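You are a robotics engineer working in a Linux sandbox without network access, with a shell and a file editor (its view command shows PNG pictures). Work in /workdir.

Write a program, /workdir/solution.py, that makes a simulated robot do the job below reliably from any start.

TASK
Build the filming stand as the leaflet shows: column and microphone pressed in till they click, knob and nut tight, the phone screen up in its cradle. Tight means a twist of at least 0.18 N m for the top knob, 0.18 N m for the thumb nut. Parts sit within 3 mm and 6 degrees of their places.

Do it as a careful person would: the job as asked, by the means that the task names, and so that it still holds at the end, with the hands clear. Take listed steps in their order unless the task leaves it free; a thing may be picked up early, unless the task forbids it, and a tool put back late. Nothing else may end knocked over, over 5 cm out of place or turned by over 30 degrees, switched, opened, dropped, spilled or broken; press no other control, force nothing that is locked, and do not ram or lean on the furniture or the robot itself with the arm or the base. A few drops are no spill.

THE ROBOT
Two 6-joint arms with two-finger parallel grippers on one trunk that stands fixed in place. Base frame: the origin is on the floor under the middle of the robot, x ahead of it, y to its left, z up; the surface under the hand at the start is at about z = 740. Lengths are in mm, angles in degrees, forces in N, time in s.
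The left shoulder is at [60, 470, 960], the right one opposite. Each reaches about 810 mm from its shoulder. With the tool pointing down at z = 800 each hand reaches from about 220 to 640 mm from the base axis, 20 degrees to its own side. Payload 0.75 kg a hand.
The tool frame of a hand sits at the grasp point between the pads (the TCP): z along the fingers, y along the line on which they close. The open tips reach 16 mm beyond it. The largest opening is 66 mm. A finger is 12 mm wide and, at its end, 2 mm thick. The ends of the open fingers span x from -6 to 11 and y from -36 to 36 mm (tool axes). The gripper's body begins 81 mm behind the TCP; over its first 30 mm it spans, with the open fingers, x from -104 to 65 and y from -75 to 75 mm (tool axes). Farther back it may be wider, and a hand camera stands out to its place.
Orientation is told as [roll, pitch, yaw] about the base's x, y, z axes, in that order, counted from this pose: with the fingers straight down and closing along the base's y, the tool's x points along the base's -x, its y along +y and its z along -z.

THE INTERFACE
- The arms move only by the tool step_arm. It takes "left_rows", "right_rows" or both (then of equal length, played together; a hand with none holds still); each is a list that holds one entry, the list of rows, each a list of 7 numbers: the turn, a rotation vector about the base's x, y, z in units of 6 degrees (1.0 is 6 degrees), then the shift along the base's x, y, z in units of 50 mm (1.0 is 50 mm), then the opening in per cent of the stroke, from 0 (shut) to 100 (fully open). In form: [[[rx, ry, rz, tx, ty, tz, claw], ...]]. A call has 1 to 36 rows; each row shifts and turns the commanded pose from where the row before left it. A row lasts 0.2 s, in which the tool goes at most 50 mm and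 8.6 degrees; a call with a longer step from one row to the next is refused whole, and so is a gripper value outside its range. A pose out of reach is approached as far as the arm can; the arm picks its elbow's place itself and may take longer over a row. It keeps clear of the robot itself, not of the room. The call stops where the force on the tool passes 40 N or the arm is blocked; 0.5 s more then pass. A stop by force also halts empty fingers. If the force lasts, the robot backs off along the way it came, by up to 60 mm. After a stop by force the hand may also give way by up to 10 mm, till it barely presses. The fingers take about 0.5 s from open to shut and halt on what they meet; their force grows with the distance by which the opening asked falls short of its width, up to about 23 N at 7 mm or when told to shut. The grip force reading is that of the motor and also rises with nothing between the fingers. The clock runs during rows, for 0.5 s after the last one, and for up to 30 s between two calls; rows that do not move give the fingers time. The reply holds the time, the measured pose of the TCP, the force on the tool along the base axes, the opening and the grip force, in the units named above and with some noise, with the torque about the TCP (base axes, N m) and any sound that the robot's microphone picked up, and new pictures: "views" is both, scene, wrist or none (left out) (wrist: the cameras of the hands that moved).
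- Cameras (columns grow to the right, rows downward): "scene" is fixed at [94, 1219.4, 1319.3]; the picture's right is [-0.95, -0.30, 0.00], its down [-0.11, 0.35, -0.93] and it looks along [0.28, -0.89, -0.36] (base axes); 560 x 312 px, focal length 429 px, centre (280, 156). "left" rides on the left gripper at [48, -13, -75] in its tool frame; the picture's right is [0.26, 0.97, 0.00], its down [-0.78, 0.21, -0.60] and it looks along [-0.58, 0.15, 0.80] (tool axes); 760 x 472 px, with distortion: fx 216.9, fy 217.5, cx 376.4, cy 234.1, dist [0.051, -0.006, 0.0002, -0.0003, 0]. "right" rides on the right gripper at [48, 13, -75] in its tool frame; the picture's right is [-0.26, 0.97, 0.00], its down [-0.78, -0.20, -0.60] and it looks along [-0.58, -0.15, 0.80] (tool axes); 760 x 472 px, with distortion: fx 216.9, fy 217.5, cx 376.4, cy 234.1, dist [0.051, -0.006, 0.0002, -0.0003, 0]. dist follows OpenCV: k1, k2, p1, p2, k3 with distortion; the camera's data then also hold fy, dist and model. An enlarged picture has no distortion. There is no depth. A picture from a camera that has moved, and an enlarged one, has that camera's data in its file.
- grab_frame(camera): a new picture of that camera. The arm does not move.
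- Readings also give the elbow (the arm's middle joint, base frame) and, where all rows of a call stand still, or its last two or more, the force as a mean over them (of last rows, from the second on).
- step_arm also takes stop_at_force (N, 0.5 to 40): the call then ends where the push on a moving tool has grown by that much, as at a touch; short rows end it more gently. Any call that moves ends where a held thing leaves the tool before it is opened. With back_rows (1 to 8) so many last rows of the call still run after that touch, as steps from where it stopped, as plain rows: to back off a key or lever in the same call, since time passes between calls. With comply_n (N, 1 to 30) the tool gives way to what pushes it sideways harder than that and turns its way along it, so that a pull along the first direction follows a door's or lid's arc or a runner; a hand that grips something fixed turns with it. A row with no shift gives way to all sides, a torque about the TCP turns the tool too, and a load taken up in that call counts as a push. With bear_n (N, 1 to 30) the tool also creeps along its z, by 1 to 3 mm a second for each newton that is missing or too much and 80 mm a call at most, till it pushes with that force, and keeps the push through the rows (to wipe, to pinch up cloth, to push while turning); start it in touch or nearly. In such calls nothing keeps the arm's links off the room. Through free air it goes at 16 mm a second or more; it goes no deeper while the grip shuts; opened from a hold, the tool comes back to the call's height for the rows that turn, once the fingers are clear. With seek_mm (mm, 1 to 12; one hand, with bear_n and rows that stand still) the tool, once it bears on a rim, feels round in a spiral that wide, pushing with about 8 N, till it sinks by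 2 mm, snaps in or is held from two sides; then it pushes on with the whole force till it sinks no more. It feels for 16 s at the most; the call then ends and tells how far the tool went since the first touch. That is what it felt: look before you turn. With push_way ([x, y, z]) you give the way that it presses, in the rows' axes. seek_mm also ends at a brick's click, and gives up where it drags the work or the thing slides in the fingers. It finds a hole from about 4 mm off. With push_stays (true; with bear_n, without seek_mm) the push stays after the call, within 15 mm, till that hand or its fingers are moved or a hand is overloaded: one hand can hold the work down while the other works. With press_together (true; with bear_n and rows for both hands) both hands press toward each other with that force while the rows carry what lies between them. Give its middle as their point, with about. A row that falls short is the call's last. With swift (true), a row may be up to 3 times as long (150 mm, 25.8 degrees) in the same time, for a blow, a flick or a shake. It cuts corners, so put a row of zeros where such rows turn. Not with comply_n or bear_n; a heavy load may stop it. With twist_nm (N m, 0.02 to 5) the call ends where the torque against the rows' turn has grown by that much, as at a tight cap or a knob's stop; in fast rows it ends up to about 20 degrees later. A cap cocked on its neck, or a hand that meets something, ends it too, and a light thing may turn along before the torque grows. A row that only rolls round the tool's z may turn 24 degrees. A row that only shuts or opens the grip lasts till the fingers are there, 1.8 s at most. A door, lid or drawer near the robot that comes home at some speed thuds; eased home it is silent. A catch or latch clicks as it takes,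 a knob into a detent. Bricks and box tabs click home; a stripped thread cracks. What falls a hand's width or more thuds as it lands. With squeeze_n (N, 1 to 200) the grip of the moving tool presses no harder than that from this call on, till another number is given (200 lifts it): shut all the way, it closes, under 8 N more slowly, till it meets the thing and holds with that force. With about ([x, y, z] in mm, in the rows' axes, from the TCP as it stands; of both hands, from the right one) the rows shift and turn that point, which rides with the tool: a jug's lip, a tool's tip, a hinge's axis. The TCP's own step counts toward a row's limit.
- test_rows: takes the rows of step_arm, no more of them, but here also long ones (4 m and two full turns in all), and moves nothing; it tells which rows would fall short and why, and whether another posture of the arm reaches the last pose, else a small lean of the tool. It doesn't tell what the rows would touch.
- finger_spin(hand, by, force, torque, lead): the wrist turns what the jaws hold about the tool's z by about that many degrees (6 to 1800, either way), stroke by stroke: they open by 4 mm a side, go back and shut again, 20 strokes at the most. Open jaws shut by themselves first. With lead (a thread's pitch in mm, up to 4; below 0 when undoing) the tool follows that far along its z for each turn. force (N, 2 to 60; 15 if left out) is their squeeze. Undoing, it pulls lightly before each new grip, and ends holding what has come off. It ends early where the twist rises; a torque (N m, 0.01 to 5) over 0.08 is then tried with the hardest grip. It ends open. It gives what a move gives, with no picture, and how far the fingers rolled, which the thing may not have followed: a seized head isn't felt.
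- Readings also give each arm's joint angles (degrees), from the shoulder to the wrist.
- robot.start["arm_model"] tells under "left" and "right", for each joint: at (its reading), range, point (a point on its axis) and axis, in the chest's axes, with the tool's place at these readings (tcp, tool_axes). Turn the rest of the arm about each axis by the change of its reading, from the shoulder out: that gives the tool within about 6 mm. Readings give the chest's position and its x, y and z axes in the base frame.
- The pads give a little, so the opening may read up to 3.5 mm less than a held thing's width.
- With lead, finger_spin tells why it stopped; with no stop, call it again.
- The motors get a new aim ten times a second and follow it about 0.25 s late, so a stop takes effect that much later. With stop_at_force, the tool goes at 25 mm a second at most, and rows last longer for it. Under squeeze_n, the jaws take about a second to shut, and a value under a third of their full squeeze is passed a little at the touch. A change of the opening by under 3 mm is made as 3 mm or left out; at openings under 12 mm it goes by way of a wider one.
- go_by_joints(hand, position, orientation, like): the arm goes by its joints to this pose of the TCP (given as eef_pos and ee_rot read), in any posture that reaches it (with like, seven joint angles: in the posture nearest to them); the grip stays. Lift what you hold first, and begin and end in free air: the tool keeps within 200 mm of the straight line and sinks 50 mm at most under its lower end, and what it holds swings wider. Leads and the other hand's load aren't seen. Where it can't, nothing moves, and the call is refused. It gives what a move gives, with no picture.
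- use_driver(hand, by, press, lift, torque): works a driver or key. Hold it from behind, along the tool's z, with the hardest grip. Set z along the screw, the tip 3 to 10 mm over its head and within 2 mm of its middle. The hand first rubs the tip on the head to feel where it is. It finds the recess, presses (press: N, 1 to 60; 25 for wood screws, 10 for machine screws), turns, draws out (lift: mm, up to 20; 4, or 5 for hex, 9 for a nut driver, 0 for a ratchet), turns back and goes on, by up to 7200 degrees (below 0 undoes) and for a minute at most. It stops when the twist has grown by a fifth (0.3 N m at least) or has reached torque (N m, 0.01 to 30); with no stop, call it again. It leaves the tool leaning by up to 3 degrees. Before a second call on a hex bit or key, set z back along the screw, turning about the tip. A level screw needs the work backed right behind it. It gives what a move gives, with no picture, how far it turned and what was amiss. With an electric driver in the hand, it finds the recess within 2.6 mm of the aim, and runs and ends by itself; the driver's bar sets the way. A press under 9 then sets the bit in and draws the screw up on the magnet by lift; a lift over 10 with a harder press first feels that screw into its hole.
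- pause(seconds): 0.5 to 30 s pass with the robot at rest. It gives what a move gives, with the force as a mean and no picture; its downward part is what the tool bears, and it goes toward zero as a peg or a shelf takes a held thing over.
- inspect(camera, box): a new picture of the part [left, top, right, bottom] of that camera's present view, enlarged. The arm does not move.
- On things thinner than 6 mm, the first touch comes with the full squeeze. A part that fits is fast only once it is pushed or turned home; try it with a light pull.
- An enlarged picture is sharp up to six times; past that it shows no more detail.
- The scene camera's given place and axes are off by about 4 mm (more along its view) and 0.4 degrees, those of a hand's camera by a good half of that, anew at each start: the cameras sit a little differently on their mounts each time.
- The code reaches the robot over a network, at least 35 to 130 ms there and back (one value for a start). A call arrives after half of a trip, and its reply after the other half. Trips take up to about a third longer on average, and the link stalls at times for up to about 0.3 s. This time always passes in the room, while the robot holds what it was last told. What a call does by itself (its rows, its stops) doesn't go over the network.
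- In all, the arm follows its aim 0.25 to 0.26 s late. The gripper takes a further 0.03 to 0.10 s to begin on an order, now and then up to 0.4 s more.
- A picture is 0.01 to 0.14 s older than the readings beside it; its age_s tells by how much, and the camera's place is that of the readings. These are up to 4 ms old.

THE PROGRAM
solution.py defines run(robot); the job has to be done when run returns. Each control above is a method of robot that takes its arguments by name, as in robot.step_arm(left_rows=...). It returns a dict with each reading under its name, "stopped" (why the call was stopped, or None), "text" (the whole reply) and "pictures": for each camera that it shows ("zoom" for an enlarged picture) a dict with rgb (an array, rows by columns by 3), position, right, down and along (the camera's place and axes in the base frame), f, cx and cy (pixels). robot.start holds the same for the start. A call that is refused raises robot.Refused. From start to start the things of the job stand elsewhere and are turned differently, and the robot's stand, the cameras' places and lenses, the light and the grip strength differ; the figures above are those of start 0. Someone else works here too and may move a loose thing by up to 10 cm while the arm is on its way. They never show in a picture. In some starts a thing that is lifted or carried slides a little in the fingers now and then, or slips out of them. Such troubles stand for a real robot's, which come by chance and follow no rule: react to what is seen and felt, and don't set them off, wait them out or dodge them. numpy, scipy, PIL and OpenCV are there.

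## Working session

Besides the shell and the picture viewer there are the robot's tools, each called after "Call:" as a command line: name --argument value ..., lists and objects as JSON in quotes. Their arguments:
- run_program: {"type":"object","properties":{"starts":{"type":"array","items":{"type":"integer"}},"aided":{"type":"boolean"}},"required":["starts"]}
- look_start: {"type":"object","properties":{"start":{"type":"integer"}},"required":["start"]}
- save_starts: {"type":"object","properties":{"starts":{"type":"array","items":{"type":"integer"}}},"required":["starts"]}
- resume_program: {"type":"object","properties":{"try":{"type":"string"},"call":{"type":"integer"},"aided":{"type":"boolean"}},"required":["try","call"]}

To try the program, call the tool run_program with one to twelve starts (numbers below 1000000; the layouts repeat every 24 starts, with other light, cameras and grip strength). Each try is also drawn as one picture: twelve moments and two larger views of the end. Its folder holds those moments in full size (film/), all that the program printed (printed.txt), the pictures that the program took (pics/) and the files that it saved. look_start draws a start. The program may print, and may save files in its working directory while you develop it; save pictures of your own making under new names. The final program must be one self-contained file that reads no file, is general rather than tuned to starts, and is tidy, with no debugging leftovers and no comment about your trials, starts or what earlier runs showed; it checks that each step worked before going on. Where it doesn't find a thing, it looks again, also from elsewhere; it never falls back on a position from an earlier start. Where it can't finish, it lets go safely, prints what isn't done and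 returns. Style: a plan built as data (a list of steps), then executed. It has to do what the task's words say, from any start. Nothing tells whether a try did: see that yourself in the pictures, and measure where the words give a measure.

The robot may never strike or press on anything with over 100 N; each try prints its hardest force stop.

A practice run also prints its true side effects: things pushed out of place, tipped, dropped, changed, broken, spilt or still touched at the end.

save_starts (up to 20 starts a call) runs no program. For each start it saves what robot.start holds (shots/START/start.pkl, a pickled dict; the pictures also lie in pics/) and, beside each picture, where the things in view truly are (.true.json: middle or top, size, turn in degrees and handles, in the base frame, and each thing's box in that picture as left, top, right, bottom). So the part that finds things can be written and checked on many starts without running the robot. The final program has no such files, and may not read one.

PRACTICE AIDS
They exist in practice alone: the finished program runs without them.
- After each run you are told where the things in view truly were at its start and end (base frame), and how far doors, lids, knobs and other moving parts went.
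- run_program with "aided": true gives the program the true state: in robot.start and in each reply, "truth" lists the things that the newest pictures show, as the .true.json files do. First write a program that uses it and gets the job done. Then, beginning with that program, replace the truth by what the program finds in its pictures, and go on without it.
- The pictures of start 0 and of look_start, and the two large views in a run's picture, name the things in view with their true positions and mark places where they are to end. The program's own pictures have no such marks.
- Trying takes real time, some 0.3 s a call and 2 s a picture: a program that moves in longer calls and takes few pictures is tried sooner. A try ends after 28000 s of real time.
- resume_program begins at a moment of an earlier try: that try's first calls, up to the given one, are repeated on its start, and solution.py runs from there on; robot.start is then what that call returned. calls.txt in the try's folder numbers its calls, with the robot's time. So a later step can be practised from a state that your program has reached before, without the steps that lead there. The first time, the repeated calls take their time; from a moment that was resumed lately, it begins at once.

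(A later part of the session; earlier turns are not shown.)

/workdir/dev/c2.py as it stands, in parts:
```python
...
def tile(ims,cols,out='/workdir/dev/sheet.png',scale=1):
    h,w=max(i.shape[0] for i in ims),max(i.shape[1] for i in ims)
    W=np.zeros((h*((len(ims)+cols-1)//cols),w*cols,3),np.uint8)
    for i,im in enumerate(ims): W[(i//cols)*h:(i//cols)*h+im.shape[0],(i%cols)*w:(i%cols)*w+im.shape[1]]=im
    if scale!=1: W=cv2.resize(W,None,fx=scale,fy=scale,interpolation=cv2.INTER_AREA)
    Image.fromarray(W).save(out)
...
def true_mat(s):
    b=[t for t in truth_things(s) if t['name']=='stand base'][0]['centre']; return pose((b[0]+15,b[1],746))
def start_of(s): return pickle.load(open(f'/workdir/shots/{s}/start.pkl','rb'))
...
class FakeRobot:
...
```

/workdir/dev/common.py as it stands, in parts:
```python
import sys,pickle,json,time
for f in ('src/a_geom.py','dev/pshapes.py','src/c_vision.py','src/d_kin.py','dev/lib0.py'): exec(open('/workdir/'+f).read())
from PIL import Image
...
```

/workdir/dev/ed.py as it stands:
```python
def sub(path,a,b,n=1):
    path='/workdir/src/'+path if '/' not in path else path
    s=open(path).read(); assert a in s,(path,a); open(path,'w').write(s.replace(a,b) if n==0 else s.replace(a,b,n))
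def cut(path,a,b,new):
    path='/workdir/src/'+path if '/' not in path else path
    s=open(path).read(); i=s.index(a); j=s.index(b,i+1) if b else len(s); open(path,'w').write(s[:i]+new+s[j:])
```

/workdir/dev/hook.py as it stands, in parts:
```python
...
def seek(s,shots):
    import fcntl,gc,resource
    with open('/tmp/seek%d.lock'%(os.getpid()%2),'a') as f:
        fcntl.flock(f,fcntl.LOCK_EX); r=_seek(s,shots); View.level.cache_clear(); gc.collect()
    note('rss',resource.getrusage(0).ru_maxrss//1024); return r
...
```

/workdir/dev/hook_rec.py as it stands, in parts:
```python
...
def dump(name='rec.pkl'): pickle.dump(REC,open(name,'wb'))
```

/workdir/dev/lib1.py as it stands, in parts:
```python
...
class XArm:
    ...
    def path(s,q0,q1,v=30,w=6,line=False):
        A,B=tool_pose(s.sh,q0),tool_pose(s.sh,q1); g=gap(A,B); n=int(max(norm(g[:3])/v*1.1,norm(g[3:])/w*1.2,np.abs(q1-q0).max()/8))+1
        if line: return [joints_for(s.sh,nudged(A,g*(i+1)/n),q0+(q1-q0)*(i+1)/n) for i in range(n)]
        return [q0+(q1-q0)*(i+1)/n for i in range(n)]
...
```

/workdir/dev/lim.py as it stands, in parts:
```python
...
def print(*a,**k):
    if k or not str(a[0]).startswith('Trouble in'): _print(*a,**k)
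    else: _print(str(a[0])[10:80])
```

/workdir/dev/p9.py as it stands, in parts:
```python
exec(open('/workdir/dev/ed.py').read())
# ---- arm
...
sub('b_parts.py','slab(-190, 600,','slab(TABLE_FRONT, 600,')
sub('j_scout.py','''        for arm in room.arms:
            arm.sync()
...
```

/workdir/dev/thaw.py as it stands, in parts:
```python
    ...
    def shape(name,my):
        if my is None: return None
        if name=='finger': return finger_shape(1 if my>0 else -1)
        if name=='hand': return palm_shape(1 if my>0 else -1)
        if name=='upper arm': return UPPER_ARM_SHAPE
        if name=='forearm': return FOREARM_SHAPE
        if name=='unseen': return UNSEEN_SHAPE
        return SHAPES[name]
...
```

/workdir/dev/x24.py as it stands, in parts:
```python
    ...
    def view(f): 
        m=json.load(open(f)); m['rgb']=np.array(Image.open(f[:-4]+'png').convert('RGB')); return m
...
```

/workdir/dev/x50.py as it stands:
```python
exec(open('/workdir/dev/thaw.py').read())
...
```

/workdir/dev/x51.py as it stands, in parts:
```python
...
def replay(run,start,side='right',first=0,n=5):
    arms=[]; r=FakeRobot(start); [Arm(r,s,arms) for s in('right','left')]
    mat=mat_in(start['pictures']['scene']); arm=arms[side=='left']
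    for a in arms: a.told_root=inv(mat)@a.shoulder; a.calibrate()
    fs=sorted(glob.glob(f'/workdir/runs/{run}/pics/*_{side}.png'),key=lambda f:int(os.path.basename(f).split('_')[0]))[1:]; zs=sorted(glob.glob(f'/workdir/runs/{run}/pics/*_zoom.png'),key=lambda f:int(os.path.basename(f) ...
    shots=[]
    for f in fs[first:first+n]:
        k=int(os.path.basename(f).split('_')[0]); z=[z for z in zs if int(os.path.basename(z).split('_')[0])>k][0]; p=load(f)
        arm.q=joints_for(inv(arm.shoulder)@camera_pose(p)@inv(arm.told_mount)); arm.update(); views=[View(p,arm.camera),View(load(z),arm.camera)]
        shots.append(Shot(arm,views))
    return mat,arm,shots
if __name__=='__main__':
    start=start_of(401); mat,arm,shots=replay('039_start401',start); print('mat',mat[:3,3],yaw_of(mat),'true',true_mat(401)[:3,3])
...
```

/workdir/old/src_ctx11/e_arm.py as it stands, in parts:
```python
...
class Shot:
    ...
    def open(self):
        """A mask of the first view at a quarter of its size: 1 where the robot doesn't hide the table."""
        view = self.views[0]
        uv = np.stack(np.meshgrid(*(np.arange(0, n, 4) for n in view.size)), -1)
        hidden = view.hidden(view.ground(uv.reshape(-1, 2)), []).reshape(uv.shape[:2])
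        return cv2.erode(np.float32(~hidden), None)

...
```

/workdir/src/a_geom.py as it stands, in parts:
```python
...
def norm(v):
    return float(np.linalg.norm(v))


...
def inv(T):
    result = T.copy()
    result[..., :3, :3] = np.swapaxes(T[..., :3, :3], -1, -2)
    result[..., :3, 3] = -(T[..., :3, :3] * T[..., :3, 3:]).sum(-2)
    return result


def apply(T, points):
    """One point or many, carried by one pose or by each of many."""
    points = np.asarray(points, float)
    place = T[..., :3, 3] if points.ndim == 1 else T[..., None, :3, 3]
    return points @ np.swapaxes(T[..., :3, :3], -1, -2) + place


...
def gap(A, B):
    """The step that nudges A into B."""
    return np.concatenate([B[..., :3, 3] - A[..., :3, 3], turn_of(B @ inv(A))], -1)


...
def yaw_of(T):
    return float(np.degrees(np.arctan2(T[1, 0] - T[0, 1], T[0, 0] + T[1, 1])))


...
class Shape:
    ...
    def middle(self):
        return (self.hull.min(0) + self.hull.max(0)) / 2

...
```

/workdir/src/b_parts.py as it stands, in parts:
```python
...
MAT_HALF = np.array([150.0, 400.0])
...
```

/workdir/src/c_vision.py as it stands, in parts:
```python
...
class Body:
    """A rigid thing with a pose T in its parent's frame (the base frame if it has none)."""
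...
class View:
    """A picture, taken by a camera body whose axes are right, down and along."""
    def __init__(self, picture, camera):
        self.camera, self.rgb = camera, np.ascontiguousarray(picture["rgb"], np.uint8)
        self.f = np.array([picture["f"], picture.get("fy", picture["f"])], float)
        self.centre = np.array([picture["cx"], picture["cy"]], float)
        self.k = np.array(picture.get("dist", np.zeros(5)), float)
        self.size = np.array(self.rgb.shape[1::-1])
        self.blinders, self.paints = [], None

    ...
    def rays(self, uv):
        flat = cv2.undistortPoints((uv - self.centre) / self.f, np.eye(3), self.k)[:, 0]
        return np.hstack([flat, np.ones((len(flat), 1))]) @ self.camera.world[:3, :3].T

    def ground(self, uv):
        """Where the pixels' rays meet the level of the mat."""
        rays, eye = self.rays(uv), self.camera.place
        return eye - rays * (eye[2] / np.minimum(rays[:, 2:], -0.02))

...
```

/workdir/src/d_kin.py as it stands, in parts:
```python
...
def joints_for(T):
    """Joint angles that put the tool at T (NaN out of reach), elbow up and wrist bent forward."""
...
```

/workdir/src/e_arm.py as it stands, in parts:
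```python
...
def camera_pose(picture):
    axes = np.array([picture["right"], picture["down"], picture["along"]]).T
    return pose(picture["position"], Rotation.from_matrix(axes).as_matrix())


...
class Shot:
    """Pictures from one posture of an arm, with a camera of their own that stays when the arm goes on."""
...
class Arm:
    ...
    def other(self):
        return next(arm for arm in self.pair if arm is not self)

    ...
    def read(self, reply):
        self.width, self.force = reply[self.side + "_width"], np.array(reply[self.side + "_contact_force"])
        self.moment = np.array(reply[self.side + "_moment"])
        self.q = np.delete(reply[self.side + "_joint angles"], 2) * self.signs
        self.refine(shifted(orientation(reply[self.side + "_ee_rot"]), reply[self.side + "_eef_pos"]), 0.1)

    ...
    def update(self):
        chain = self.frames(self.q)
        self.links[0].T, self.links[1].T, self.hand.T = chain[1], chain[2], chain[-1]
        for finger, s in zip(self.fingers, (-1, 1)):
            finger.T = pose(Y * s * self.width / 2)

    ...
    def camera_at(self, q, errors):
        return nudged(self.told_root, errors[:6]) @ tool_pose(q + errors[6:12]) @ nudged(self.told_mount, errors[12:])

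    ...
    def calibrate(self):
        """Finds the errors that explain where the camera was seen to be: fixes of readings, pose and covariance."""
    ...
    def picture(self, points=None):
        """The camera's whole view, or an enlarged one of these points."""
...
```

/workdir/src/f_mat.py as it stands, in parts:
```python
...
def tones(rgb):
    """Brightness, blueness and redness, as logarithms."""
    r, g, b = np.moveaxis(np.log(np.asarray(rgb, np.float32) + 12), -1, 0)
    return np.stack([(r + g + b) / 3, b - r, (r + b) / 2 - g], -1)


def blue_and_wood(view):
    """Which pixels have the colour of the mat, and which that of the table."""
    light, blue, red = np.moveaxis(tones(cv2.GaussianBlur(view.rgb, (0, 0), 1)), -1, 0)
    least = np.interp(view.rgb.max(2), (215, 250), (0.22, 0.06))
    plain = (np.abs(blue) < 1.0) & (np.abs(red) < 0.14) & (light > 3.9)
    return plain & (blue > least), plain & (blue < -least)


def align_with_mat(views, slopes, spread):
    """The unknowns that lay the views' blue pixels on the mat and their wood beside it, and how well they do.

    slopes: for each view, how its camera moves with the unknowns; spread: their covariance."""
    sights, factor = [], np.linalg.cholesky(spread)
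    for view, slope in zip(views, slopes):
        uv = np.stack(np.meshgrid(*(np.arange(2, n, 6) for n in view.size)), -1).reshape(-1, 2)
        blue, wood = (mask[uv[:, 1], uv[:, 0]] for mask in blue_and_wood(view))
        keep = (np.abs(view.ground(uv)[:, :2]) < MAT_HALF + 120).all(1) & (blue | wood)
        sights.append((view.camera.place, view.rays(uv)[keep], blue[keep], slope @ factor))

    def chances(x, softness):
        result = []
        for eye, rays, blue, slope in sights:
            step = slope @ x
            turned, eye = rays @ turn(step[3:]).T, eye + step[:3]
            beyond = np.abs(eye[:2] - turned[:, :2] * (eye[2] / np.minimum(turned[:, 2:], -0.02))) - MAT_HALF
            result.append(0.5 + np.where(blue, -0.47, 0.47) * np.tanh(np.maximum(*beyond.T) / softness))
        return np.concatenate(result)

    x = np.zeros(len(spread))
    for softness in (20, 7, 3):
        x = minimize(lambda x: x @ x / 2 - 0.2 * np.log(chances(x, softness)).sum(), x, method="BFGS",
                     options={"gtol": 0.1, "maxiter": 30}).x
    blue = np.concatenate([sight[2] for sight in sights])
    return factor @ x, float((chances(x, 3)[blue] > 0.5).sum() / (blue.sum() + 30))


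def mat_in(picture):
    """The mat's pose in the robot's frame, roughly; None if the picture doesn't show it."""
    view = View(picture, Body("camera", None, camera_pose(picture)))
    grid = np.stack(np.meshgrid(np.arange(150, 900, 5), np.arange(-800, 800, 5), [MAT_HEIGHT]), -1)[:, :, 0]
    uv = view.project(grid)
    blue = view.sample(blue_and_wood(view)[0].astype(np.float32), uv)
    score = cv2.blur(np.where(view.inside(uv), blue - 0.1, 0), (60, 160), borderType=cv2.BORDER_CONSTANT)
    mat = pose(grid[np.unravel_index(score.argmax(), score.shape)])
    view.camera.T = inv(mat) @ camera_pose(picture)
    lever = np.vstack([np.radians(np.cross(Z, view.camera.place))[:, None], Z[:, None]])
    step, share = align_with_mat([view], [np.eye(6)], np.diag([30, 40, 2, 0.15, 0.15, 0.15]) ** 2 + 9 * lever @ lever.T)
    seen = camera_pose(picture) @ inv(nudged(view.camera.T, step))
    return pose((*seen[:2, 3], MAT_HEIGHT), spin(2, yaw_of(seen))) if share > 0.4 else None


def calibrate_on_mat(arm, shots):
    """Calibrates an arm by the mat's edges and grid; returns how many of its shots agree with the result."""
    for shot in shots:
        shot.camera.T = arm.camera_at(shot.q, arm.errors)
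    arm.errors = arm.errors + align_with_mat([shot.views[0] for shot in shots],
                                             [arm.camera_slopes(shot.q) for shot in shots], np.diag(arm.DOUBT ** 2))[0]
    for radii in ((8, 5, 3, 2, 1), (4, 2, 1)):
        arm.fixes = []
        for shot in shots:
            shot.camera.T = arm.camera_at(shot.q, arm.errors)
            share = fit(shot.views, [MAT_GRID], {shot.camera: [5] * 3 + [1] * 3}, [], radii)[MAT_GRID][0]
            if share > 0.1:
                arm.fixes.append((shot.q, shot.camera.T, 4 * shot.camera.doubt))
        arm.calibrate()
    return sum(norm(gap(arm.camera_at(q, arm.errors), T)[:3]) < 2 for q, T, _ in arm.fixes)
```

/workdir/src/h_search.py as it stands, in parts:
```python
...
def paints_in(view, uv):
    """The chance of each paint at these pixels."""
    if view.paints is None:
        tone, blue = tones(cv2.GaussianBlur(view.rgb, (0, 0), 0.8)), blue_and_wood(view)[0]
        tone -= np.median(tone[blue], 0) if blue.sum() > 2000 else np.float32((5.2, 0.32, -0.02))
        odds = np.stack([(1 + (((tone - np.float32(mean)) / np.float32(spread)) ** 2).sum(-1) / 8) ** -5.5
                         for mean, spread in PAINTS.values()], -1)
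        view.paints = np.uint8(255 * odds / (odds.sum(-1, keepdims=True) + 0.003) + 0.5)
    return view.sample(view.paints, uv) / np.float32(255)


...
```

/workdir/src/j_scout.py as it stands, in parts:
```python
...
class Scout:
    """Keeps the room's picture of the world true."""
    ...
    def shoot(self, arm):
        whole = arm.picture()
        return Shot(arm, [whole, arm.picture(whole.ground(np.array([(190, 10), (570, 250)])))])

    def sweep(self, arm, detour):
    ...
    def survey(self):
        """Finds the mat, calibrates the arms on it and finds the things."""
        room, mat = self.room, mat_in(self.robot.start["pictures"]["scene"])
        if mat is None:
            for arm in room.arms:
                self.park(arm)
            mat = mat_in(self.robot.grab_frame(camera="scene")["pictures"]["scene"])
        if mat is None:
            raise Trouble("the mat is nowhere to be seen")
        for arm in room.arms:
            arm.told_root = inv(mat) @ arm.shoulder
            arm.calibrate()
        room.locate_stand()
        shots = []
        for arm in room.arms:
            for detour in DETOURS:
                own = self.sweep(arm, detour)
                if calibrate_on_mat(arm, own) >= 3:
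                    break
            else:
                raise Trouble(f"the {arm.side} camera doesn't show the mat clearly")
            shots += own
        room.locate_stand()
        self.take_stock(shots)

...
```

View /workdir/dev/sheet.png

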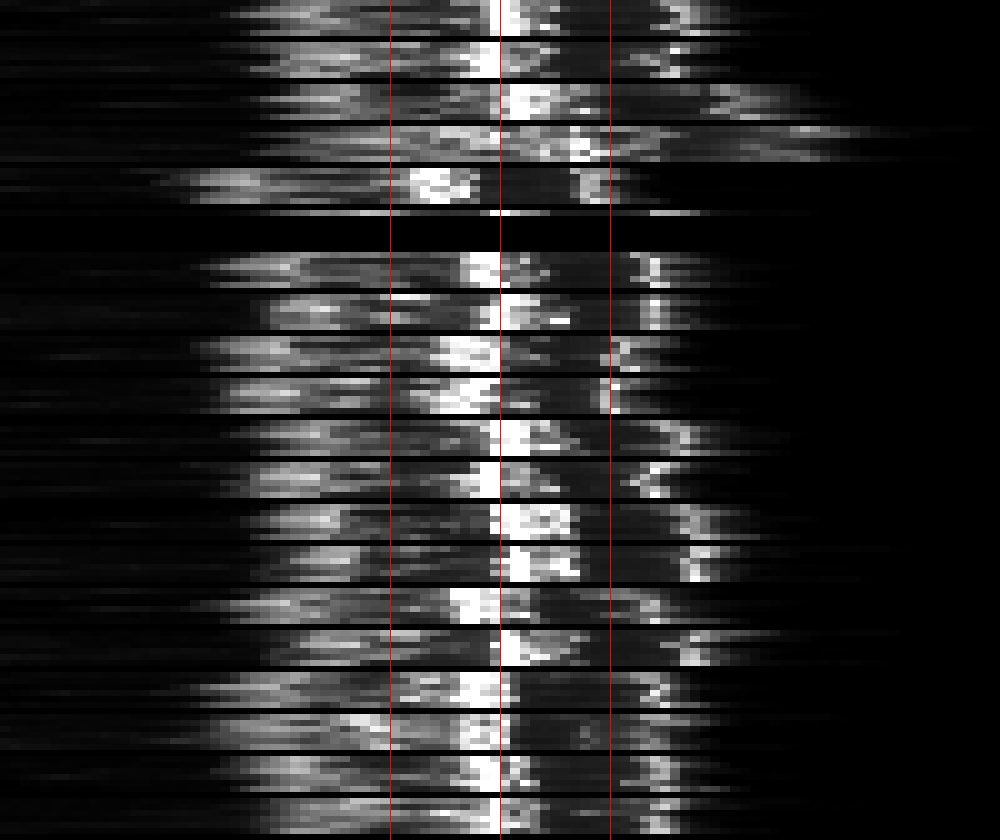

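```bash
cd /workdir && cat > dev/x54.py <<'E'
exec(open('/workdir/dev/c2.py').read())
def load(f):
    j=json.load(open(f[:-4]+'.json')); j['rgb']=np.array(Image.open(f).convert('RGB')); return j
def stat(p,mat):
    v=View(p,Body('c',None,inv(mat)@camera_pose(p)))
    uv=np.stack(np.meshgrid(*(np.arange(2,n,3) for n in v.size)),-1).reshape(-1,2)
    g=v.ground(uv); b=(np.abs(g[:,:2])-MAT_HALF).max(1); T=tones(cv2.GaussianBlur(v.rgb,(0,0),1)); t=T[uv[:,1],uv[:,0]]
    down=v.rays(uv)[:,2]<-0.1
    m=(b<-15)&down; w=(b>25)&(b<120)&down
    med=np.median(t,0); mb=np.percentile(t[m,1],85); mm=m&(np.abs(t[:,1]-mb)<0.12); wb=np.percentile(t[w,1],20); ww=w&(np.abs(t[:,1]-wb)<0.15)
    return (*med,*np.median(t[mm],0),*np.median(t[ww],0),np.median(v.rgb.max(2)[uv[mm,1],uv[mm,0]]))
rows=[]
starts=sorted(int(os.path.basename(d)) for d in glob.glob('/workdir/shots/*'))
for s in starts:
    st=start_of(s); mat=true_mat(s)
    for c in ('scene','left','right'): rows.append((s,c,*stat(st['pictures'][c],mat)))
for run in sorted(glob.glob('/workdir/runs/03[6-9]_*')):
    s=int(run.split('start')[1]); mat=mat_in(load(run+'/pics/000_scene.png')) if os.path.exists(run+'/pics/000_scene.png') else None
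    if mat is None: print('no mat',run); continue
    for side in ('right','left'):
        fs=sorted(glob.glob(f'{run}/pics/*_{side}.png'),key=lambda f:int(os.path.basename(f).split('_')[0]))[1:6]
        for f in fs: rows.append((s,'sweep',*stat(load(f),mat)))
pickle.dump(rows,open('/workdir/dev/tones.pkl','wb'))
for c in ('scene','left','right','sweep'):
    r=np.array([x[2:] for x in rows if x[1]==c]); s=np.array([x[0] for x in rows if x[1]==c]); P=lambda a:np.percentile(a,[0,2,10,50,90,98,100])
    print(c,len(r)); print(' median blue',P(r[:,1]),' red',P(r[:,2])); print(' mat',P(r[:,4]),'red',P(r[:,5]),'light',P(r[:,3])); print(' mat-med',P(r[:,4]-r[:,1])); print(' wood-med',P(r[:,7]-r[:,1])); print(' mat-wood',P(r[:,4]-r[:,7])); print(' max',P(r[:,9]))
    o=np.argsort(r[:,4]-r[:,1]); print([(int(s[i]),float((r[i,4]-r[i,1]).round(2)),float(r[i,9])) for i in o[:6]])
E
python3 dev/x54.py
```

```text
no mat /workdir/runs/036_start23
no mat /workdir/runs/036_start312
no mat /workdir/runs/036_start316
no mat /workdir/runs/036_start321
no mat /workdir/runs/036_start323
no mat /workdir/runs/036_start324
no mat /workdir/runs/036_start325
no mat /workdir/runs/036_start330
no mat /workdir/runs/036_start333
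no mat /workdir/runs/036_start334
no mat /workdir/runs/036_start339
no mat /workdir/runs/036_start999989
scene 119
 median blue [-0.24 -0.11 -0.08 -0.02  0.04  0.06  0.11]  red [-0.02 -0.01 -0.    0.01  0.02  0.03  0.03]
 mat [0.09 0.23 0.26 0.31 0.39 0.44 0.51] red [-0.04 -0.03 -0.02 -0.01  0.01  0.01  0.01] light [4.42 4.65 4.89 5.14 5.24 5.31 5.33]
 mat-med [0.29 0.31 0.31 0.34 0.38 0.46 0.54]
 wood-med [-0.58 -0.52 -0.44 -0.38 -0.35 -0.33 -0.31]
 mat-wood [0.65 0.65 0.68 0.72 0.84 0.91 0.99]
 max [ 98.   112.76 148.   187.   214.2  228.2  237.  ]
[(13, 0.29, 230.0), (334, 0.3, 193.0), (500031, 0.31, 204.0), (313, 0.31, 192.0), (301, 0.31, 123.0), (306, 0.31, 215.0)]
left 119
 median blue [-0.3  -0.27 -0.18 -0.06  0.02  0.08  0.1 ]  red [-0.02 -0.01 -0.01  0.01  0.02  0.03  0.03]
 mat [0.   0.22 0.27 0.35 0.42 0.48 0.49] red [-0.04 -0.03 -0.03 -0.01  0.    0.01  0.02] light [4.62 4.66 4.86 5.08 5.2  5.26 5.53]
 mat-med [0.   0.34 0.35 0.39 0.54 0.62 0.67]
 wood-med [-0.42 -0.38 -0.33 -0.27 -0.2  -0.12 -0.07]
 mat-wood [0.13 0.58 0.61 0.67 0.77 0.82 0.89]
 max [113.   117.72 139.8  179.   203.2  223.56 254.  ]
[(500007, 0.0, 254.0), (300, 0.32, 219.0), (500030, 0.34, 197.0), (500033, 0.34, 169.0), (500037, 0.34, 210.0), (500043, 0.34, 171.0)]
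right 119
 median blue [-0.19 -0.15 -0.11 -0.03  0.05  0.08  0.13]  red [-0.01 -0.01 -0.    0.01  0.02  0.03  0.04]
 mat [0.11 0.21 0.25 0.32 0.41 0.45 0.49] red [-0.05 -0.04 -0.03 -0.01 -0.    0.01  0.03] light [4.64 4.83 5.03 5.2  5.3  5.38 5.47]
 mat-med [0.06 0.3  0.32 0.35 0.4  0.5  0.57]
 wood-med [-0.42 -0.41 -0.38 -0.33 -0.24 -0.21 -0.15]
 mat-wood [0.38 0.55 0.59 0.68 0.76 0.88 0.97]
 max [ 99.   141.6  167.8  203.   225.   242.92 254.  ]
[(330, 0.06, 99.0), (500029, 0.2, 254.0), (313, 0.3, 201.0), (500044, 0.3, 204.0), (500043, 0.31, 199.0), (3, 0.31, 219.0)]
sweep 245
 median blue [-0.35 -0.2  -0.15 -0.04  0.05  0.14  0.17]  red [-0.01 -0.01 -0.    0.01  0.03  0.04  0.04]
 mat [0.13 0.2  0.23 0.34 0.45 0.51 0.62] red [-0.04 -0.03 -0.02 -0.01  0.01  0.01  0.01] light [4.62 4.78 4.93 5.13 5.28 5.37 5.45]
 mat-med [0.29 0.31 0.32 0.36 0.48 0.56 0.62]
 wood-med [-0.48 -0.43 -0.41 -0.35 -0.29 -0.24 -0.17]
 mat-wood [0.5  0.61 0.65 0.73 0.83 0.9  0.95]
 max [116.   135.32 156.   189.   219.   236.12 252.  ]
[(347, 0.29, 222.0), (344, 0.3, 215.0), (403, 0.31, 179.0), (402, 0.31, 172.0), (344, 0.31, 211.0), (360, 0.31, 215.0)]
```

```bash
cd /workdir && cat > dev/e60.py <<'E'
exec(open('/workdir/dev/ed.py').read())
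sub('f_mat.py','''def blue_and_wood(view):
    """Which pixels have the colour of the mat, and which that of the table."""
    light, blue, red = np.moveaxis(tones(cv2.GaussianBlur(view.rgb, (0, 0), 1)), -1, 0)
    least = np.interp(view.rgb.max(2), (215, 250), (0.22, 0.06))
''','''def colour_cast(blue):
    """The blueness that grey has in a view of the table, with the wood to one side of it and the mat to the other."""
    casts = np.linspace(-0.3, 0.3, 31)
    misses = blue[::6, ::6].reshape(-1, 1, 1) - casts[:, None] - (-0.37, 0, 0.35)
    return casts[np.log(np.exp(-(misses / 0.08) ** 2).mean(0) + 0.01).sum(1).argmax()]


def blue_and_wood(view):
    """Which pixels of a whole view have the colour of the mat, and which that of the table."""
    light, blue, red = np.moveaxis(tones(cv2.GaussianBlur(view.rgb, (0, 0), 1)), -1, 0)
    blue = blue - colour_cast(blue)
    least = np.interp(view.rgb.max(2), (215, 250), (0.22, 0.06))
''')
E
python3 dev/e60.py && cat > dev/x55.py <<'E'
exec(open('/workdir/dev/c2.py').read())
rows=pickle.load(open('/workdir/dev/tones.pkl','rb'))
out=[]
for s in sorted(int(os.path.basename(d)) for d in glob.glob('/workdir/shots/*')):
    st=start_of(s)
    for c in ('scene','left','right'):
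        rgb=st['pictures'][c]['rgb']; t=tones(cv2.GaussianBlur(rgb,(0,0),1)); r=[x for x in rows if x[:2]==(s,c)][0]
        out.append((s,c,colour_cast(t[...,1]),r[6],r[9],r[11],rgb.mean()))
a=np.array([x[2:] for x in out]); P=lambda a:np.percentile(a,[0,2,10,50,90,98,100])
print('cast',P(a[:,0]),'\nmat-cast',P(a[:,1]-a[:,0]),'\nwood-cast',P(a[:,2]-a[:,0]))
sel=[*np.argsort(a[:,1]-a[:,0])[:4],*np.argsort(a[:,0])[:2],*np.argsort(-a[:,0])[:2],*np.argsort(a[:,4])[:2],*np.argsort(-a[:,4])[:2]]
ims=[]
for i in sel:
    s,c=out[i][:2]; print(s,c,a[i]); p=start_of(s)['pictures'][c]; v=View(p,Body('c',None,np.eye(4))); b,w=blue_and_wood(v); im=v.rgb.copy(); im[b]=(0,0,255); im[w]=(255,128,0)
    ims+=[cv2.resize(x,(380,236),interpolation=cv2.INTER_AREA) for x in (v.rgb,im)]
tile(ims,4)
E
python3 dev/x55.py
```

```text
cast [-0.24 -0.14 -0.08 -0.02  0.06  0.1   0.14] 
mat-cast [0.   0.31 0.32 0.34 0.38 0.49 0.65] 
wood-cast [-0.56 -0.47 -0.41 -0.35 -0.28 -0.25 -0.12]
500007 left [  0.     0.    -0.12 254.   184.4 ]
330 right [  0.06   0.11  -0.32  99.   146.76]
500029 right [  0.02   0.2   -0.18 254.   170.02]
301 left [ -0.04   0.15  -0.49 181.   119.25]
500015 scene [ -0.24   0.09  -0.77 165.   136.86]
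4 scene [ -0.22   0.35  -0.6  107.   110.73]
500008 left [  0.14   0.48  -0.41 117.   100.28]
244 right [  0.14   0.49  -0.25 212.   129.34]
500047 left [ -0.02   0.38  -0.39 122.    90.31]
500008 scene [-0.14  0.51 -0.48 98.   94.31]
500007 left [  0.     0.    -0.12 254.   184.4 ]
13 scene [ -0.04   0.27  -0.41 230.   184.23]
```

View /workdir/dev/sheet.png

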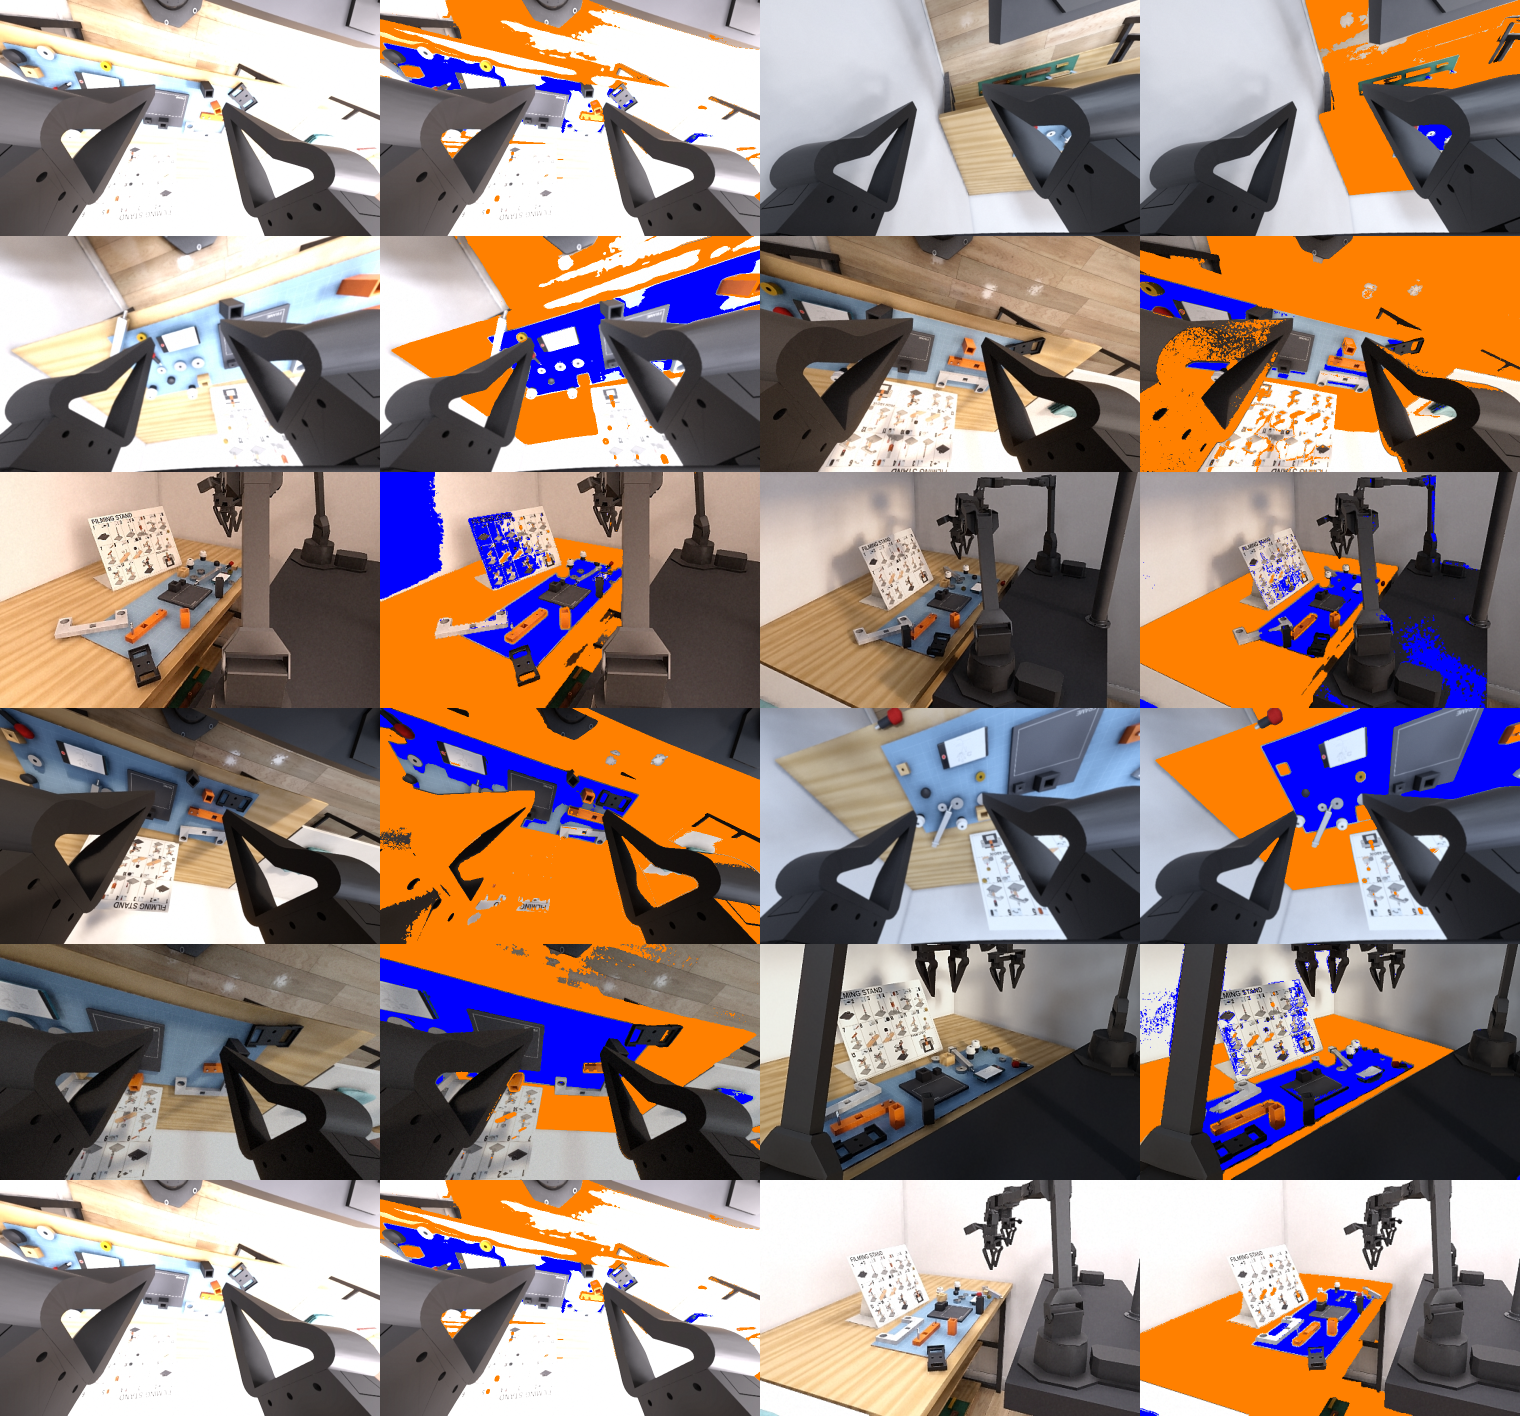

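```bash
cd /workdir && grep -n "class Shot" -A32 src/*.py | cut -d- -f3- | head -50; cat dev/thaw.py | head -60; cat dev/x50.py
```

```text
src/e_arm.py:24:class Shot:
    """Pictures from one posture of an arm, with a camera of their own that stays when the arm goes on."""

    def __init__(self, arm, views):
        self.arm, self.q, self.views = arm, arm.q, views
        self.camera = Body("camera", None, arm.camera.world)
        blinders = [Body(body.name, body.shape, inv(self.camera.T) @ body.world, self.camera)
                    for body in arm.blinders + [arm.held] * bool(arm.held)]
        for view in views:
            view.camera, view.blinders = self.camera, blinders

    @cached_property
    def unhidden(self):
        """A mask of the first view at a quarter of its size: 1 where the robot doesn't hide the table."""
        view = self.views[0]
        uv = np.stack(np.meshgrid(*(np.arange(0, n, 4) for n in view.size)), -1)
        hidden = view.hidden(view.ground(uv.reshape(-1, 2)), []).reshape(uv.shape[:2])
        return cv2.erode(np.float32(~hidden), None)

    def sees(self, point, hiders):
        view = self.views[0]
        return view.inside(view.project(point), 8) and not view.hidden(point[None], hiders)[0]


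class Lag:
    """How far the aims of soft joints must lie from where they are to be. It is learnt as the arm moves.

    Its terms: three weights that make the arm sag, then each joint's dead band, then what is left over."""
    STIFFNESS = np.radians([70, 300, 260, 58, 45, 12])

    def __init__(self):
        self.terms = np.array([16, 6, 2.1, 0.14, 0.72, 0.45, 0.2, 0.2, 0.1, 0, -0.1, 0.5, 0, -0.1, 0])
        self.doubt = np.diag([3, 1, 0.3, 0.05, 0.15, 0.12, 0.1, 0.1, 0.1, 0.1, 0.3, 0.5, 0.2, 0.2, 0.2]) ** 2
exec(open('/workdir/dev/c2.py').read())
def thaw(run,n):
    d=pickle.load(open(f'/workdir/runs/{run}/fits/{n:03d}.pkl','rb')); N=d['nodes']; B={}
    def shape(name,my):
        if my is None: return None
        if name=='finger': return finger_shape(1 if my>0 else -1)
        if name=='hand': return palm_shape(1 if my>0 else -1)
        if name=='upper arm': return UPPER_ARM_SHAPE
        if name=='forearm': return FOREARM_SHAPE
        if name=='unseen': return UNSEEN_SHAPE
        return SHAPES[name]
    def get(i):
        if i is None: return None
        if i not in B:
            name,T,p,my=N[i]; B[i]=Body(name,shape(name,my),T.copy(),get(p))
        return B[i]
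    views=[]
    for png,f,c,k,cam,bl in d['views']:
        v=View(dict(rgb=cv2.imdecode(png,1),f=f[0],fy=f[1],cx=c[0],cy=c[1],dist=k),get(cam)); v.blinders=[get(b) for b in bl]; views.append(v)
    return dict(views=views,bodies=[get(b) for b in d['bodies']],free={get(b):s for b,s in d['free'].items()},hiders=[get(b) for b in d['hiders']],radii=d['radii'],priors={get(b):T for b,T in d['priors'].items()})
def crop(view,body,hiders,bodies=None,W=420,dots=True,gamma=.55):
    uv=view.project(apply(body.world,body.shape.hull)); m=(uv.min(0)+uv.max(0))/2; h=np.ptp(uv,axis=0).max()*.68
    S=W/(2*h); M=np.array([[S,0,W/2-S*m[0]],[0,S,W/2-S*m[1]]])
    im=cv2.warpAffine((255*(view.rgb/255.)**gamma).astype(np.uint8),M,(W,W),flags=cv2.INTER_CUBIC)
    if dots:
      for t in traces_of([view],bodies or [body],hiders,1):
        for q,ok in zip(t.misses()[1],t.matched()):
            q=M@[*q,1]; cv2.circle(im,(int(q[0]*16),int(q[1]*16)),18,(0,255,0) if ok else (255,0,0),-1,cv2.LINE_AA,4)
    return np.ascontiguousarray(im[::-1,::-1]) if view.camera.world[2,1]>0 else im
def reshots(run,n):
    """the shots of the search whose leaflet fit has number n"""
    d=thaw(run,n); files=sorted(glob.glob(f'/workdir/runs/{run}/pics/*_[lr]*.png'),key=lambda f:int(os.path.basename(f).split('_')[0]))
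    cachef=f'/tmp/idx_{run}.pkl'
    if os.path.exists(cachef): idx=pickle.load(open(cachef,'rb'))
    else:
        idx={np.array(Image.open(f).convert('RGB'))[::40,::40].tobytes():f for f in files}; pickle.dump(idx,open(cachef,'wb'))
    out=[]
    for v in d['views']:
        f=idx[np.ascontiguousarray(v.rgb[::40,::40]).tobytes()]; k=int(os.path.basename(f).split('_')[0])
        z=f'/workdir/runs/{run}/pics/{k+1:03d}_zoom'; j=json.load(open(z+'.json')); j['rgb']=np.array(Image.open(z+'.png').convert('RGB'))
        zv=View(j,v.camera); zv.blinders=v.blinders
        s=Shot.__new__(Shot); s.views=[v,zv]; s.camera=v.camera; out.append(s)
    return out
def state_things(run,k):
    d=pickle.load(open(f'/workdir/runs/{run}/state_{k}.pkl','rb')); B=[Body(n,SHAPES[n],T) for n,T,_ in d['things']]
    for x,(_,_,p) in zip(B,d['things']): x.parent=None if p is None or p<0 else B[p]
    return B,[B[i] for i in d['built']]
exec(open('/workdir/dev/thaw.py').read())
import resource,gc
rss('import')
shots=reshots('038_start361',1); rss('shots')
class R: built=[]; arms=[]; loose=lambda s,k:[]
sc=Scout(None,R()); t=time.time(); print(sc.seek(shots),time.time()-t); rss('seek')
del shots; gc.collect(); rss('after')
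```

```bash
cd /workdir && cat > dev/e61.py <<'E'
exec(open('/workdir/dev/ed.py').read())
cut('f_mat.py','def colour_cast(blue):','def align_with_mat','''def colour_cast(view):
    """The blueness that grey has in a view of the table, with the wood's to one side and the mat's to the other."""
    casts = np.linspace(-0.3, 0.3, 31)
    blue = tones(cv2.GaussianBlur(view.rgb, (0, 0), 1)[::6, ::6])[..., 1]
    misses = blue.reshape(-1, 1, 1) - casts[:, None] - (-0.37, 0, 0.35)
    return casts[np.log(np.exp(-(misses / 0.08) ** 2).mean(0) + 0.01).sum(1).argmax()]


def blue_and_wood(view, cast):
    """Which pixels have the colour of the mat, and which that of the table. Glare bleaches both."""
    light, blue, red = np.moveaxis(tones(cv2.GaussianBlur(view.rgb, (0, 0), 1)), -1, 0)
    plain = (np.abs(blue - cast) < 1.0) & (np.abs(red) < 0.14) & (light > 3.9)
    return [plain & (way * blue > np.interp(view.rgb.max(2), (215, 250), (way * cast + 0.22, max(way * cast, 0) + 0.06)))
            for way in (1, -1)]


''')
E
cat dev/ed.py
```

```text
def sub(path,a,b,n=1):
    path='/workdir/src/'+path if '/' not in path else path
    s=open(path).read(); assert a in s,(path,a); open(path,'w').write(s.replace(a,b) if n==0 else s.replace(a,b,n))
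def cut(path,a,b,new):
    path='/workdir/src/'+path if '/' not in path else path
    s=open(path).read(); i=s.index(a); j=s.index(b,i+1) if b else len(s); open(path,'w').write(s[:i]+new+s[j:])
```

```bash
cd /workdir && grep -n "Search(\|Shot(\|\.shoot(" src/*.py; cat > dev/e61.py <<'E'
exec(open('/workdir/dev/ed.py').read())
cut('f_mat.py','def colour_cast(blue):','def align_with_mat','''def colour_cast(view):
    """The blueness that grey has in a view of the table, with the wood's to one side and the mat's to the other."""
    casts = np.linspace(-0.3, 0.3, 31)
    blue = tones(cv2.GaussianBlur(view.rgb, (0, 0), 1)[::6, ::6])[..., 1]
    misses = blue.reshape(-1, 1, 1) - casts[:, None] - (-0.37, 0, 0.35)
    return casts[np.log(np.exp(-(misses / 0.08) ** 2).mean(0) + 0.01).sum(1).argmax()]


def blue_and_wood(view):
    """Which pixels have the colour of the mat, and which that of the table. Glare bleaches both."""
    def beyond_grey(tint, grey):
        return tint > np.interp(view.rgb.max(2), (215, 250), (grey + 0.22, max(grey, 0) + 0.06))

    light, blue, red = np.moveaxis(tones(cv2.GaussianBlur(view.rgb, (0, 0), 1)), -1, 0)
    plain = (np.abs(blue - view.cast) < 1.0) & (np.abs(red) < 0.14) & (light > 3.9)
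    return plain & beyond_grey(blue, view.cast), plain & beyond_grey(-blue, -view.cast)


''')
sub('f_mat.py','''    view = View(picture, Body("camera", None, camera_pose(picture)))
''','''    view = View(picture, Body("camera", None, camera_pose(picture)))
    view.cast = colour_cast(view)
''')
sub('c_vision.py','self.blinders, self.paints = [], None','self.blinders, self.cast, self.paints = [], 0.0, None')
sub('h_search.py','np.float32((5.2, 0.32, -0.02))','np.float32((5.2, view.cast + 0.34, -0.02))')
sub('j_scout.py','''        return Shot(arm, [whole, arm.picture(whole.ground(np.array([(190, 10), (570, 250)])))])
''','''        middle = arm.picture(whole.ground(np.array([(190, 10), (570, 250)])))
        whole.cast = middle.cast = colour_cast(whole)
        return Shot(arm, [whole, middle])
''')
E
python3 dev/e61.py; grep -n "def calibrate" -A32 src/e_arm.py; grep -n "errors" src/e_arm.py | head -20
```

```text
src/j_scout.py:27:        return Shot(arm, [whole, arm.picture(whole.ground(np.array([(190, 10), (570, 250)])))])
src/j_scout.py:43:                    shots.append(self.shoot(arm))
src/j_scout.py:87:        search = Search(shots, [])
src/j_scout.py:95:        search, held = Search(shots, things), [arm.held for arm in room.arms if arm.held]
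171:    def calibrate(self):
172-        """Finds the errors that explain where the camera was seen to be: fixes of readings, pose and covariance."""
173-        for robust in (False, False, True, True):
174-            H = np.diag(1 / self.DOUBT ** 2)
175-            g = -H @ self.errors
176-            if self.fixes:
177-                q, seen, spread = map(np.array, zip(*self.fixes))
178-                weights = np.linalg.inv(spread + np.diag([0.3] * 3 + [0.08] * 3) ** 2)
179-                slopes, miss = self.camera_slopes(q), gap(self.camera_at(q, self.errors), seen)
180-                weights /= 1 + np.einsum("ni,nij,nj->n", miss, weights, miss)[:, None, None] / 100 * robust
181-                H = H + np.einsum("nia,nij,njb->ab", slopes, weights, slopes)
182-                g = g + np.einsum("nia,nij,nj->a", slopes, weights, miss)
183-            self.errors = self.errors + np.linalg.solve(H, g)
184-        self.root, self.camera.T = nudged(self.told_root, self.errors[:6]), nudged(self.told_mount, self.errors[12:])
185-        self.trim = np.eye(4)
186-        self.update()
187-
188-    def keep_trim(self):
189-        """Takes the hand's pose, as a fit has left it, for true till the next long move."""
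190-        self.trim = self.trim @ inv(self.frames(self.q)[-1]) @ self.hand.T
191-
192-    # Pictures
193-
194-    def picture(self, points=None):
195-        """The camera's whole view, or an enlarged one of these points."""
196-        if points is None:
197-            picture = self.robot.grab_frame(camera=self.side)["pictures"][self.side]
198-        else:
199-            size = self.lens.size
200-            uv = self.lens.pixels(apply(inv(self.camera.world), points)).clip(0, size)
201-            half = size / 2 * np.clip((np.ptp(uv, axis=0) / size).max() + 0.03, 1 / 6, 0.95)
202-            middle = ((uv.min(0) + uv.max(0)) / 2).clip(half, size - half)
203-            box = [int(v) for v in (*(middle - half), *(middle + half))]
105:        self.told_root, self.errors, self.fixes = self.shoulder, np.zeros(18), []
146:        *joints, tool = frames(np.asarray(q) + self.errors[6:12])
151:        return joints_for(inv(self.root) @ T @ inv(self.trim)) - self.errors[6:12]
164:    def camera_at(self, q, errors):
165:        return nudged(self.told_root, errors[:6]) @ tool_pose(q + errors[6:12]) @ nudged(self.told_mount, errors[12:])
168:        here = self.camera_at(q, self.errors)
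169:        return np.stack([gap(here, self.camera_at(q, self.errors + 0.01 * step)) * 100 for step in np.eye(18)], -1)
172:        """Finds the errors that explain where the camera was seen to be: fixes of readings, pose and covariance."""
175:            g = -H @ self.errors
179:                slopes, miss = self.camera_slopes(q), gap(self.camera_at(q, self.errors), seen)
183:            self.errors = self.errors + np.linalg.solve(H, g)
184:        self.root, self.camera.T = nudged(self.told_root, self.errors[:6]), nudged(self.told_mount, self.errors[12:])
285:        J, R = jacobian(q + self.errors[6:12]), self.root[:3, :3]
```

```bash
cd /workdir && cat > dev/e62.py <<'E'
exec(open('/workdir/dev/ed.py').read())
sub('f_mat.py','''    """Calibrates an arm by the mat's edges and grid; returns how many of its shots agree with the result."""''','''    """Calibrates an arm by the mat's edges and grid, if enough of its shots agree; returns whether they do."""''')
sub('f_mat.py','''    return sum(norm(gap(arm.camera_at(q, arm.errors), T)[:3]) < 2 for q, T, _ in arm.fixes)
''','''    if sum(norm(gap(arm.camera_at(q, arm.errors), T)[:3]) < 2 for q, T, _ in arm.fixes) < 3:
        arm.errors, arm.fixes = np.zeros_like(arm.errors), []
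        arm.calibrate()
    return bool(arm.fixes)
''')
sub('j_scout.py','if calibrate_on_mat(arm, own) >= 3:','if calibrate_on_mat(arm, own):')
E
python3 dev/e62.py; cat > dev/x56.py <<'E'
exec(open('/workdir/dev/c2.py').read())
def tinted(p,c):
    if not c: return p
    p=dict(p); p['rgb']=np.uint8(np.clip(p['rgb']*np.exp([-c/2,0,c/2]),0,255)); return p
k,n=int(sys.argv[1]),int(sys.argv[2]); E=[]
for s in sorted(int(os.path.basename(d)) for d in glob.glob('/workdir/shots/*'))[k::n]:
    st=start_of(s); tm=true_mat(s)
    for c in (0,-0.12,0.12):
        m=mat_in(tinted(st['pictures']['scene'],c))
        e=(np.nan,)*3 if m is None else (*(m[:2,3]-tm[:2,3]),yaw_of(m)); E.append((s,c,*e))
        if m is None or abs(e[0])>15 or abs(e[1])>25: print(s,c,np.round(e,1),flush=True)
E=np.array(E)
for c in (0,-0.12,0.12): print(c,np.nanmean(E[E[:,1]==c,2:],0),np.nanstd(E[E[:,1]==c,2:],0),np.nanmax(np.abs(E[E[:,1]==c,2:]),0))
E
export OMP_NUM_THREADS=1; time (python3 dev/x56.py 0 2 > /tmp/a0 & python3 dev/x56.py 1 2 > /tmp/a1; wait); cat /tmp/a0 /tmp/a1
```

```text
0 0 [ -1.6 -30.9  -0.6]
0 -0.12 [ -1.8 -32.3  -0.7]
0 0.12 [ -1.8 -32.2  -0.7]
500016 0 [-15.4  -7.3  -0.6]
500016 -0.12 [-15.5  -7.3  -0.7]
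500016 0.12 [-15.5  -7.6  -0.7]
0 [ 1.67 -0.08 -0.07] [5.77 8.19 0.4 ] [15.41 30.85  1.  ]
-0.12 [ 1.62 -0.25 -0.07] [5.77 8.25 0.41] [15.51 32.25  1.29]
0.12 [ 1.7   0.12 -0.06] [5.89 8.26 0.38] [15.47 32.24  1.  ]
500001 0 [-23.1  10.5  -2.4]
500001 -0.12 [-23.2  10.6  -2.4]
500001 0.12 [-23.2  10.6  -2.4]
0 [ 0.23 -0.04 -0.18] [5.73 6.6  0.48] [23.14 16.87  2.36]
-0.12 [ 0.17 -0.23 -0.17] [5.72 6.57 0.48] [23.17 16.88  2.35]
0.12 [ 0.05  0.4  -0.17] [5.77 6.59 0.48] [23.16 16.22  2.35]
real	0m11.318s
user	0m18.303s
sys	0m2.628s
```

```bash
cd /workdir && cat > dev/x57.py <<'E'
exec(open('/workdir/dev/c2.py').read())
def load(f,c=0,gain=1):
    j=json.load(open(f[:-4]+'.json')); j['rgb']=np.uint8(np.clip(np.array(Image.open(f).convert('RGB'))*np.exp([-c/2,0,c/2])*gain,0,255)); return j
num=lambda f:int(os.path.basename(f).split('_')[0])
def replay(run,c=0,gain=1,first=0):
    arms=[]; st=start_of(0); st=dict(st); st['pictures']={k:load(f'/workdir/runs/{run}/pics/000_{k}.png') for k in ('scene','left','right')}
    s=int(run.split('start')[1])
    st=start_of(s)
    r=FakeRobot(st); [Arm(r,s,arms) for s in('right','left')]
    mat=mat_in(st['pictures']['scene']); out=[]
    for a in arms: a.told_root=inv(mat)@a.shoulder; a.calibrate()
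    zs=sorted(glob.glob(f'/workdir/runs/{run}/pics/*_zoom.png'),key=num)
    for arm in arms:
        fs=sorted(glob.glob(f'/workdir/runs/{run}/pics/*_{arm.side}.png'),key=num)[1:]; shots=[]
        for f in fs[first:first+5]:
            z=[z for z in zs if num(z)>num(f)][0]; p=load(f,c,gain)
            arm.q=joints_for(inv(arm.shoulder)@camera_pose(p)@inv(arm.told_mount)); arm.update(); views=[View(p,arm.camera),View(load(z,c,gain),arm.camera)]
            views[0].cast=views[1].cast=colour_cast(views[0]); shots.append(Shot(arm,views))
        if shots: out.append((arm,shots))
    return out
class R:
    def __init__(s): s.built=[]; s.arms=[]
    def loose(s,k): return []
def test(run,c,gain=1,first=0,ref=None):
    all_=[]; txt=''
    for arm,shots in replay(run,c,gain,first):
        ok=calibrate_on_mat(arm,shots); n=sum(norm(gap(arm.camera_at(q,arm.errors),T)[:3])<2 for q,T,_ in arm.fixes)
        txt+=f' {arm.side} {ok} {n} casts {np.array([s.views[0].cast for s in shots])}'; all_+=shots
    room=R(); missing=Scout(None,room).seek(all_); P={}
    for b in getattr(room,'things',[]): P.setdefault(b.name,[]).append(apply(b.world,b.shape.middle))
    off=[(k,int(d)) for k in ref for p in ref[k] if (d:=min([norm(p-q) for q in P.get(k,[])]+[999]))>3] if ref else ''
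    print(run,c,gain,txt,'missing',missing,off,flush=True); return P
if __name__=='__main__':
    for run in sys.argv[1:]:
        ref=test(run,0)
        for c in (-0.18,0.18): test(run,c,ref=ref)
E
ls shots | grep -c . ; ls -d shots/39* shots/40* 2>/dev/null
```

```text
119
shots/401
```

Call:
save_starts --starts '[399,400,402,403,404,405]'

```text
shots/399: start.pkl, pics/000_scene.true.json, pics/000_right.true.json, pics/000_left.true.json
shots/400: start.pkl, pics/000_scene.true.json, pics/000_right.true.json, pics/000_left.true.json
shots/402: start.pkl, pics/000_scene.true.json, pics/000_right.true.json, pics/000_left.true.json
shots/403: start.pkl, pics/000_scene.true.json, pics/000_right.true.json, pics/000_left.true.json
shots/404: start.pkl, pics/000_scene.true.json, pics/000_right.true.json, pics/000_left.true.json
shots/405: start.pkl, pics/000_scene.true.json, pics/000_right.true.json, pics/000_left.true.json
```

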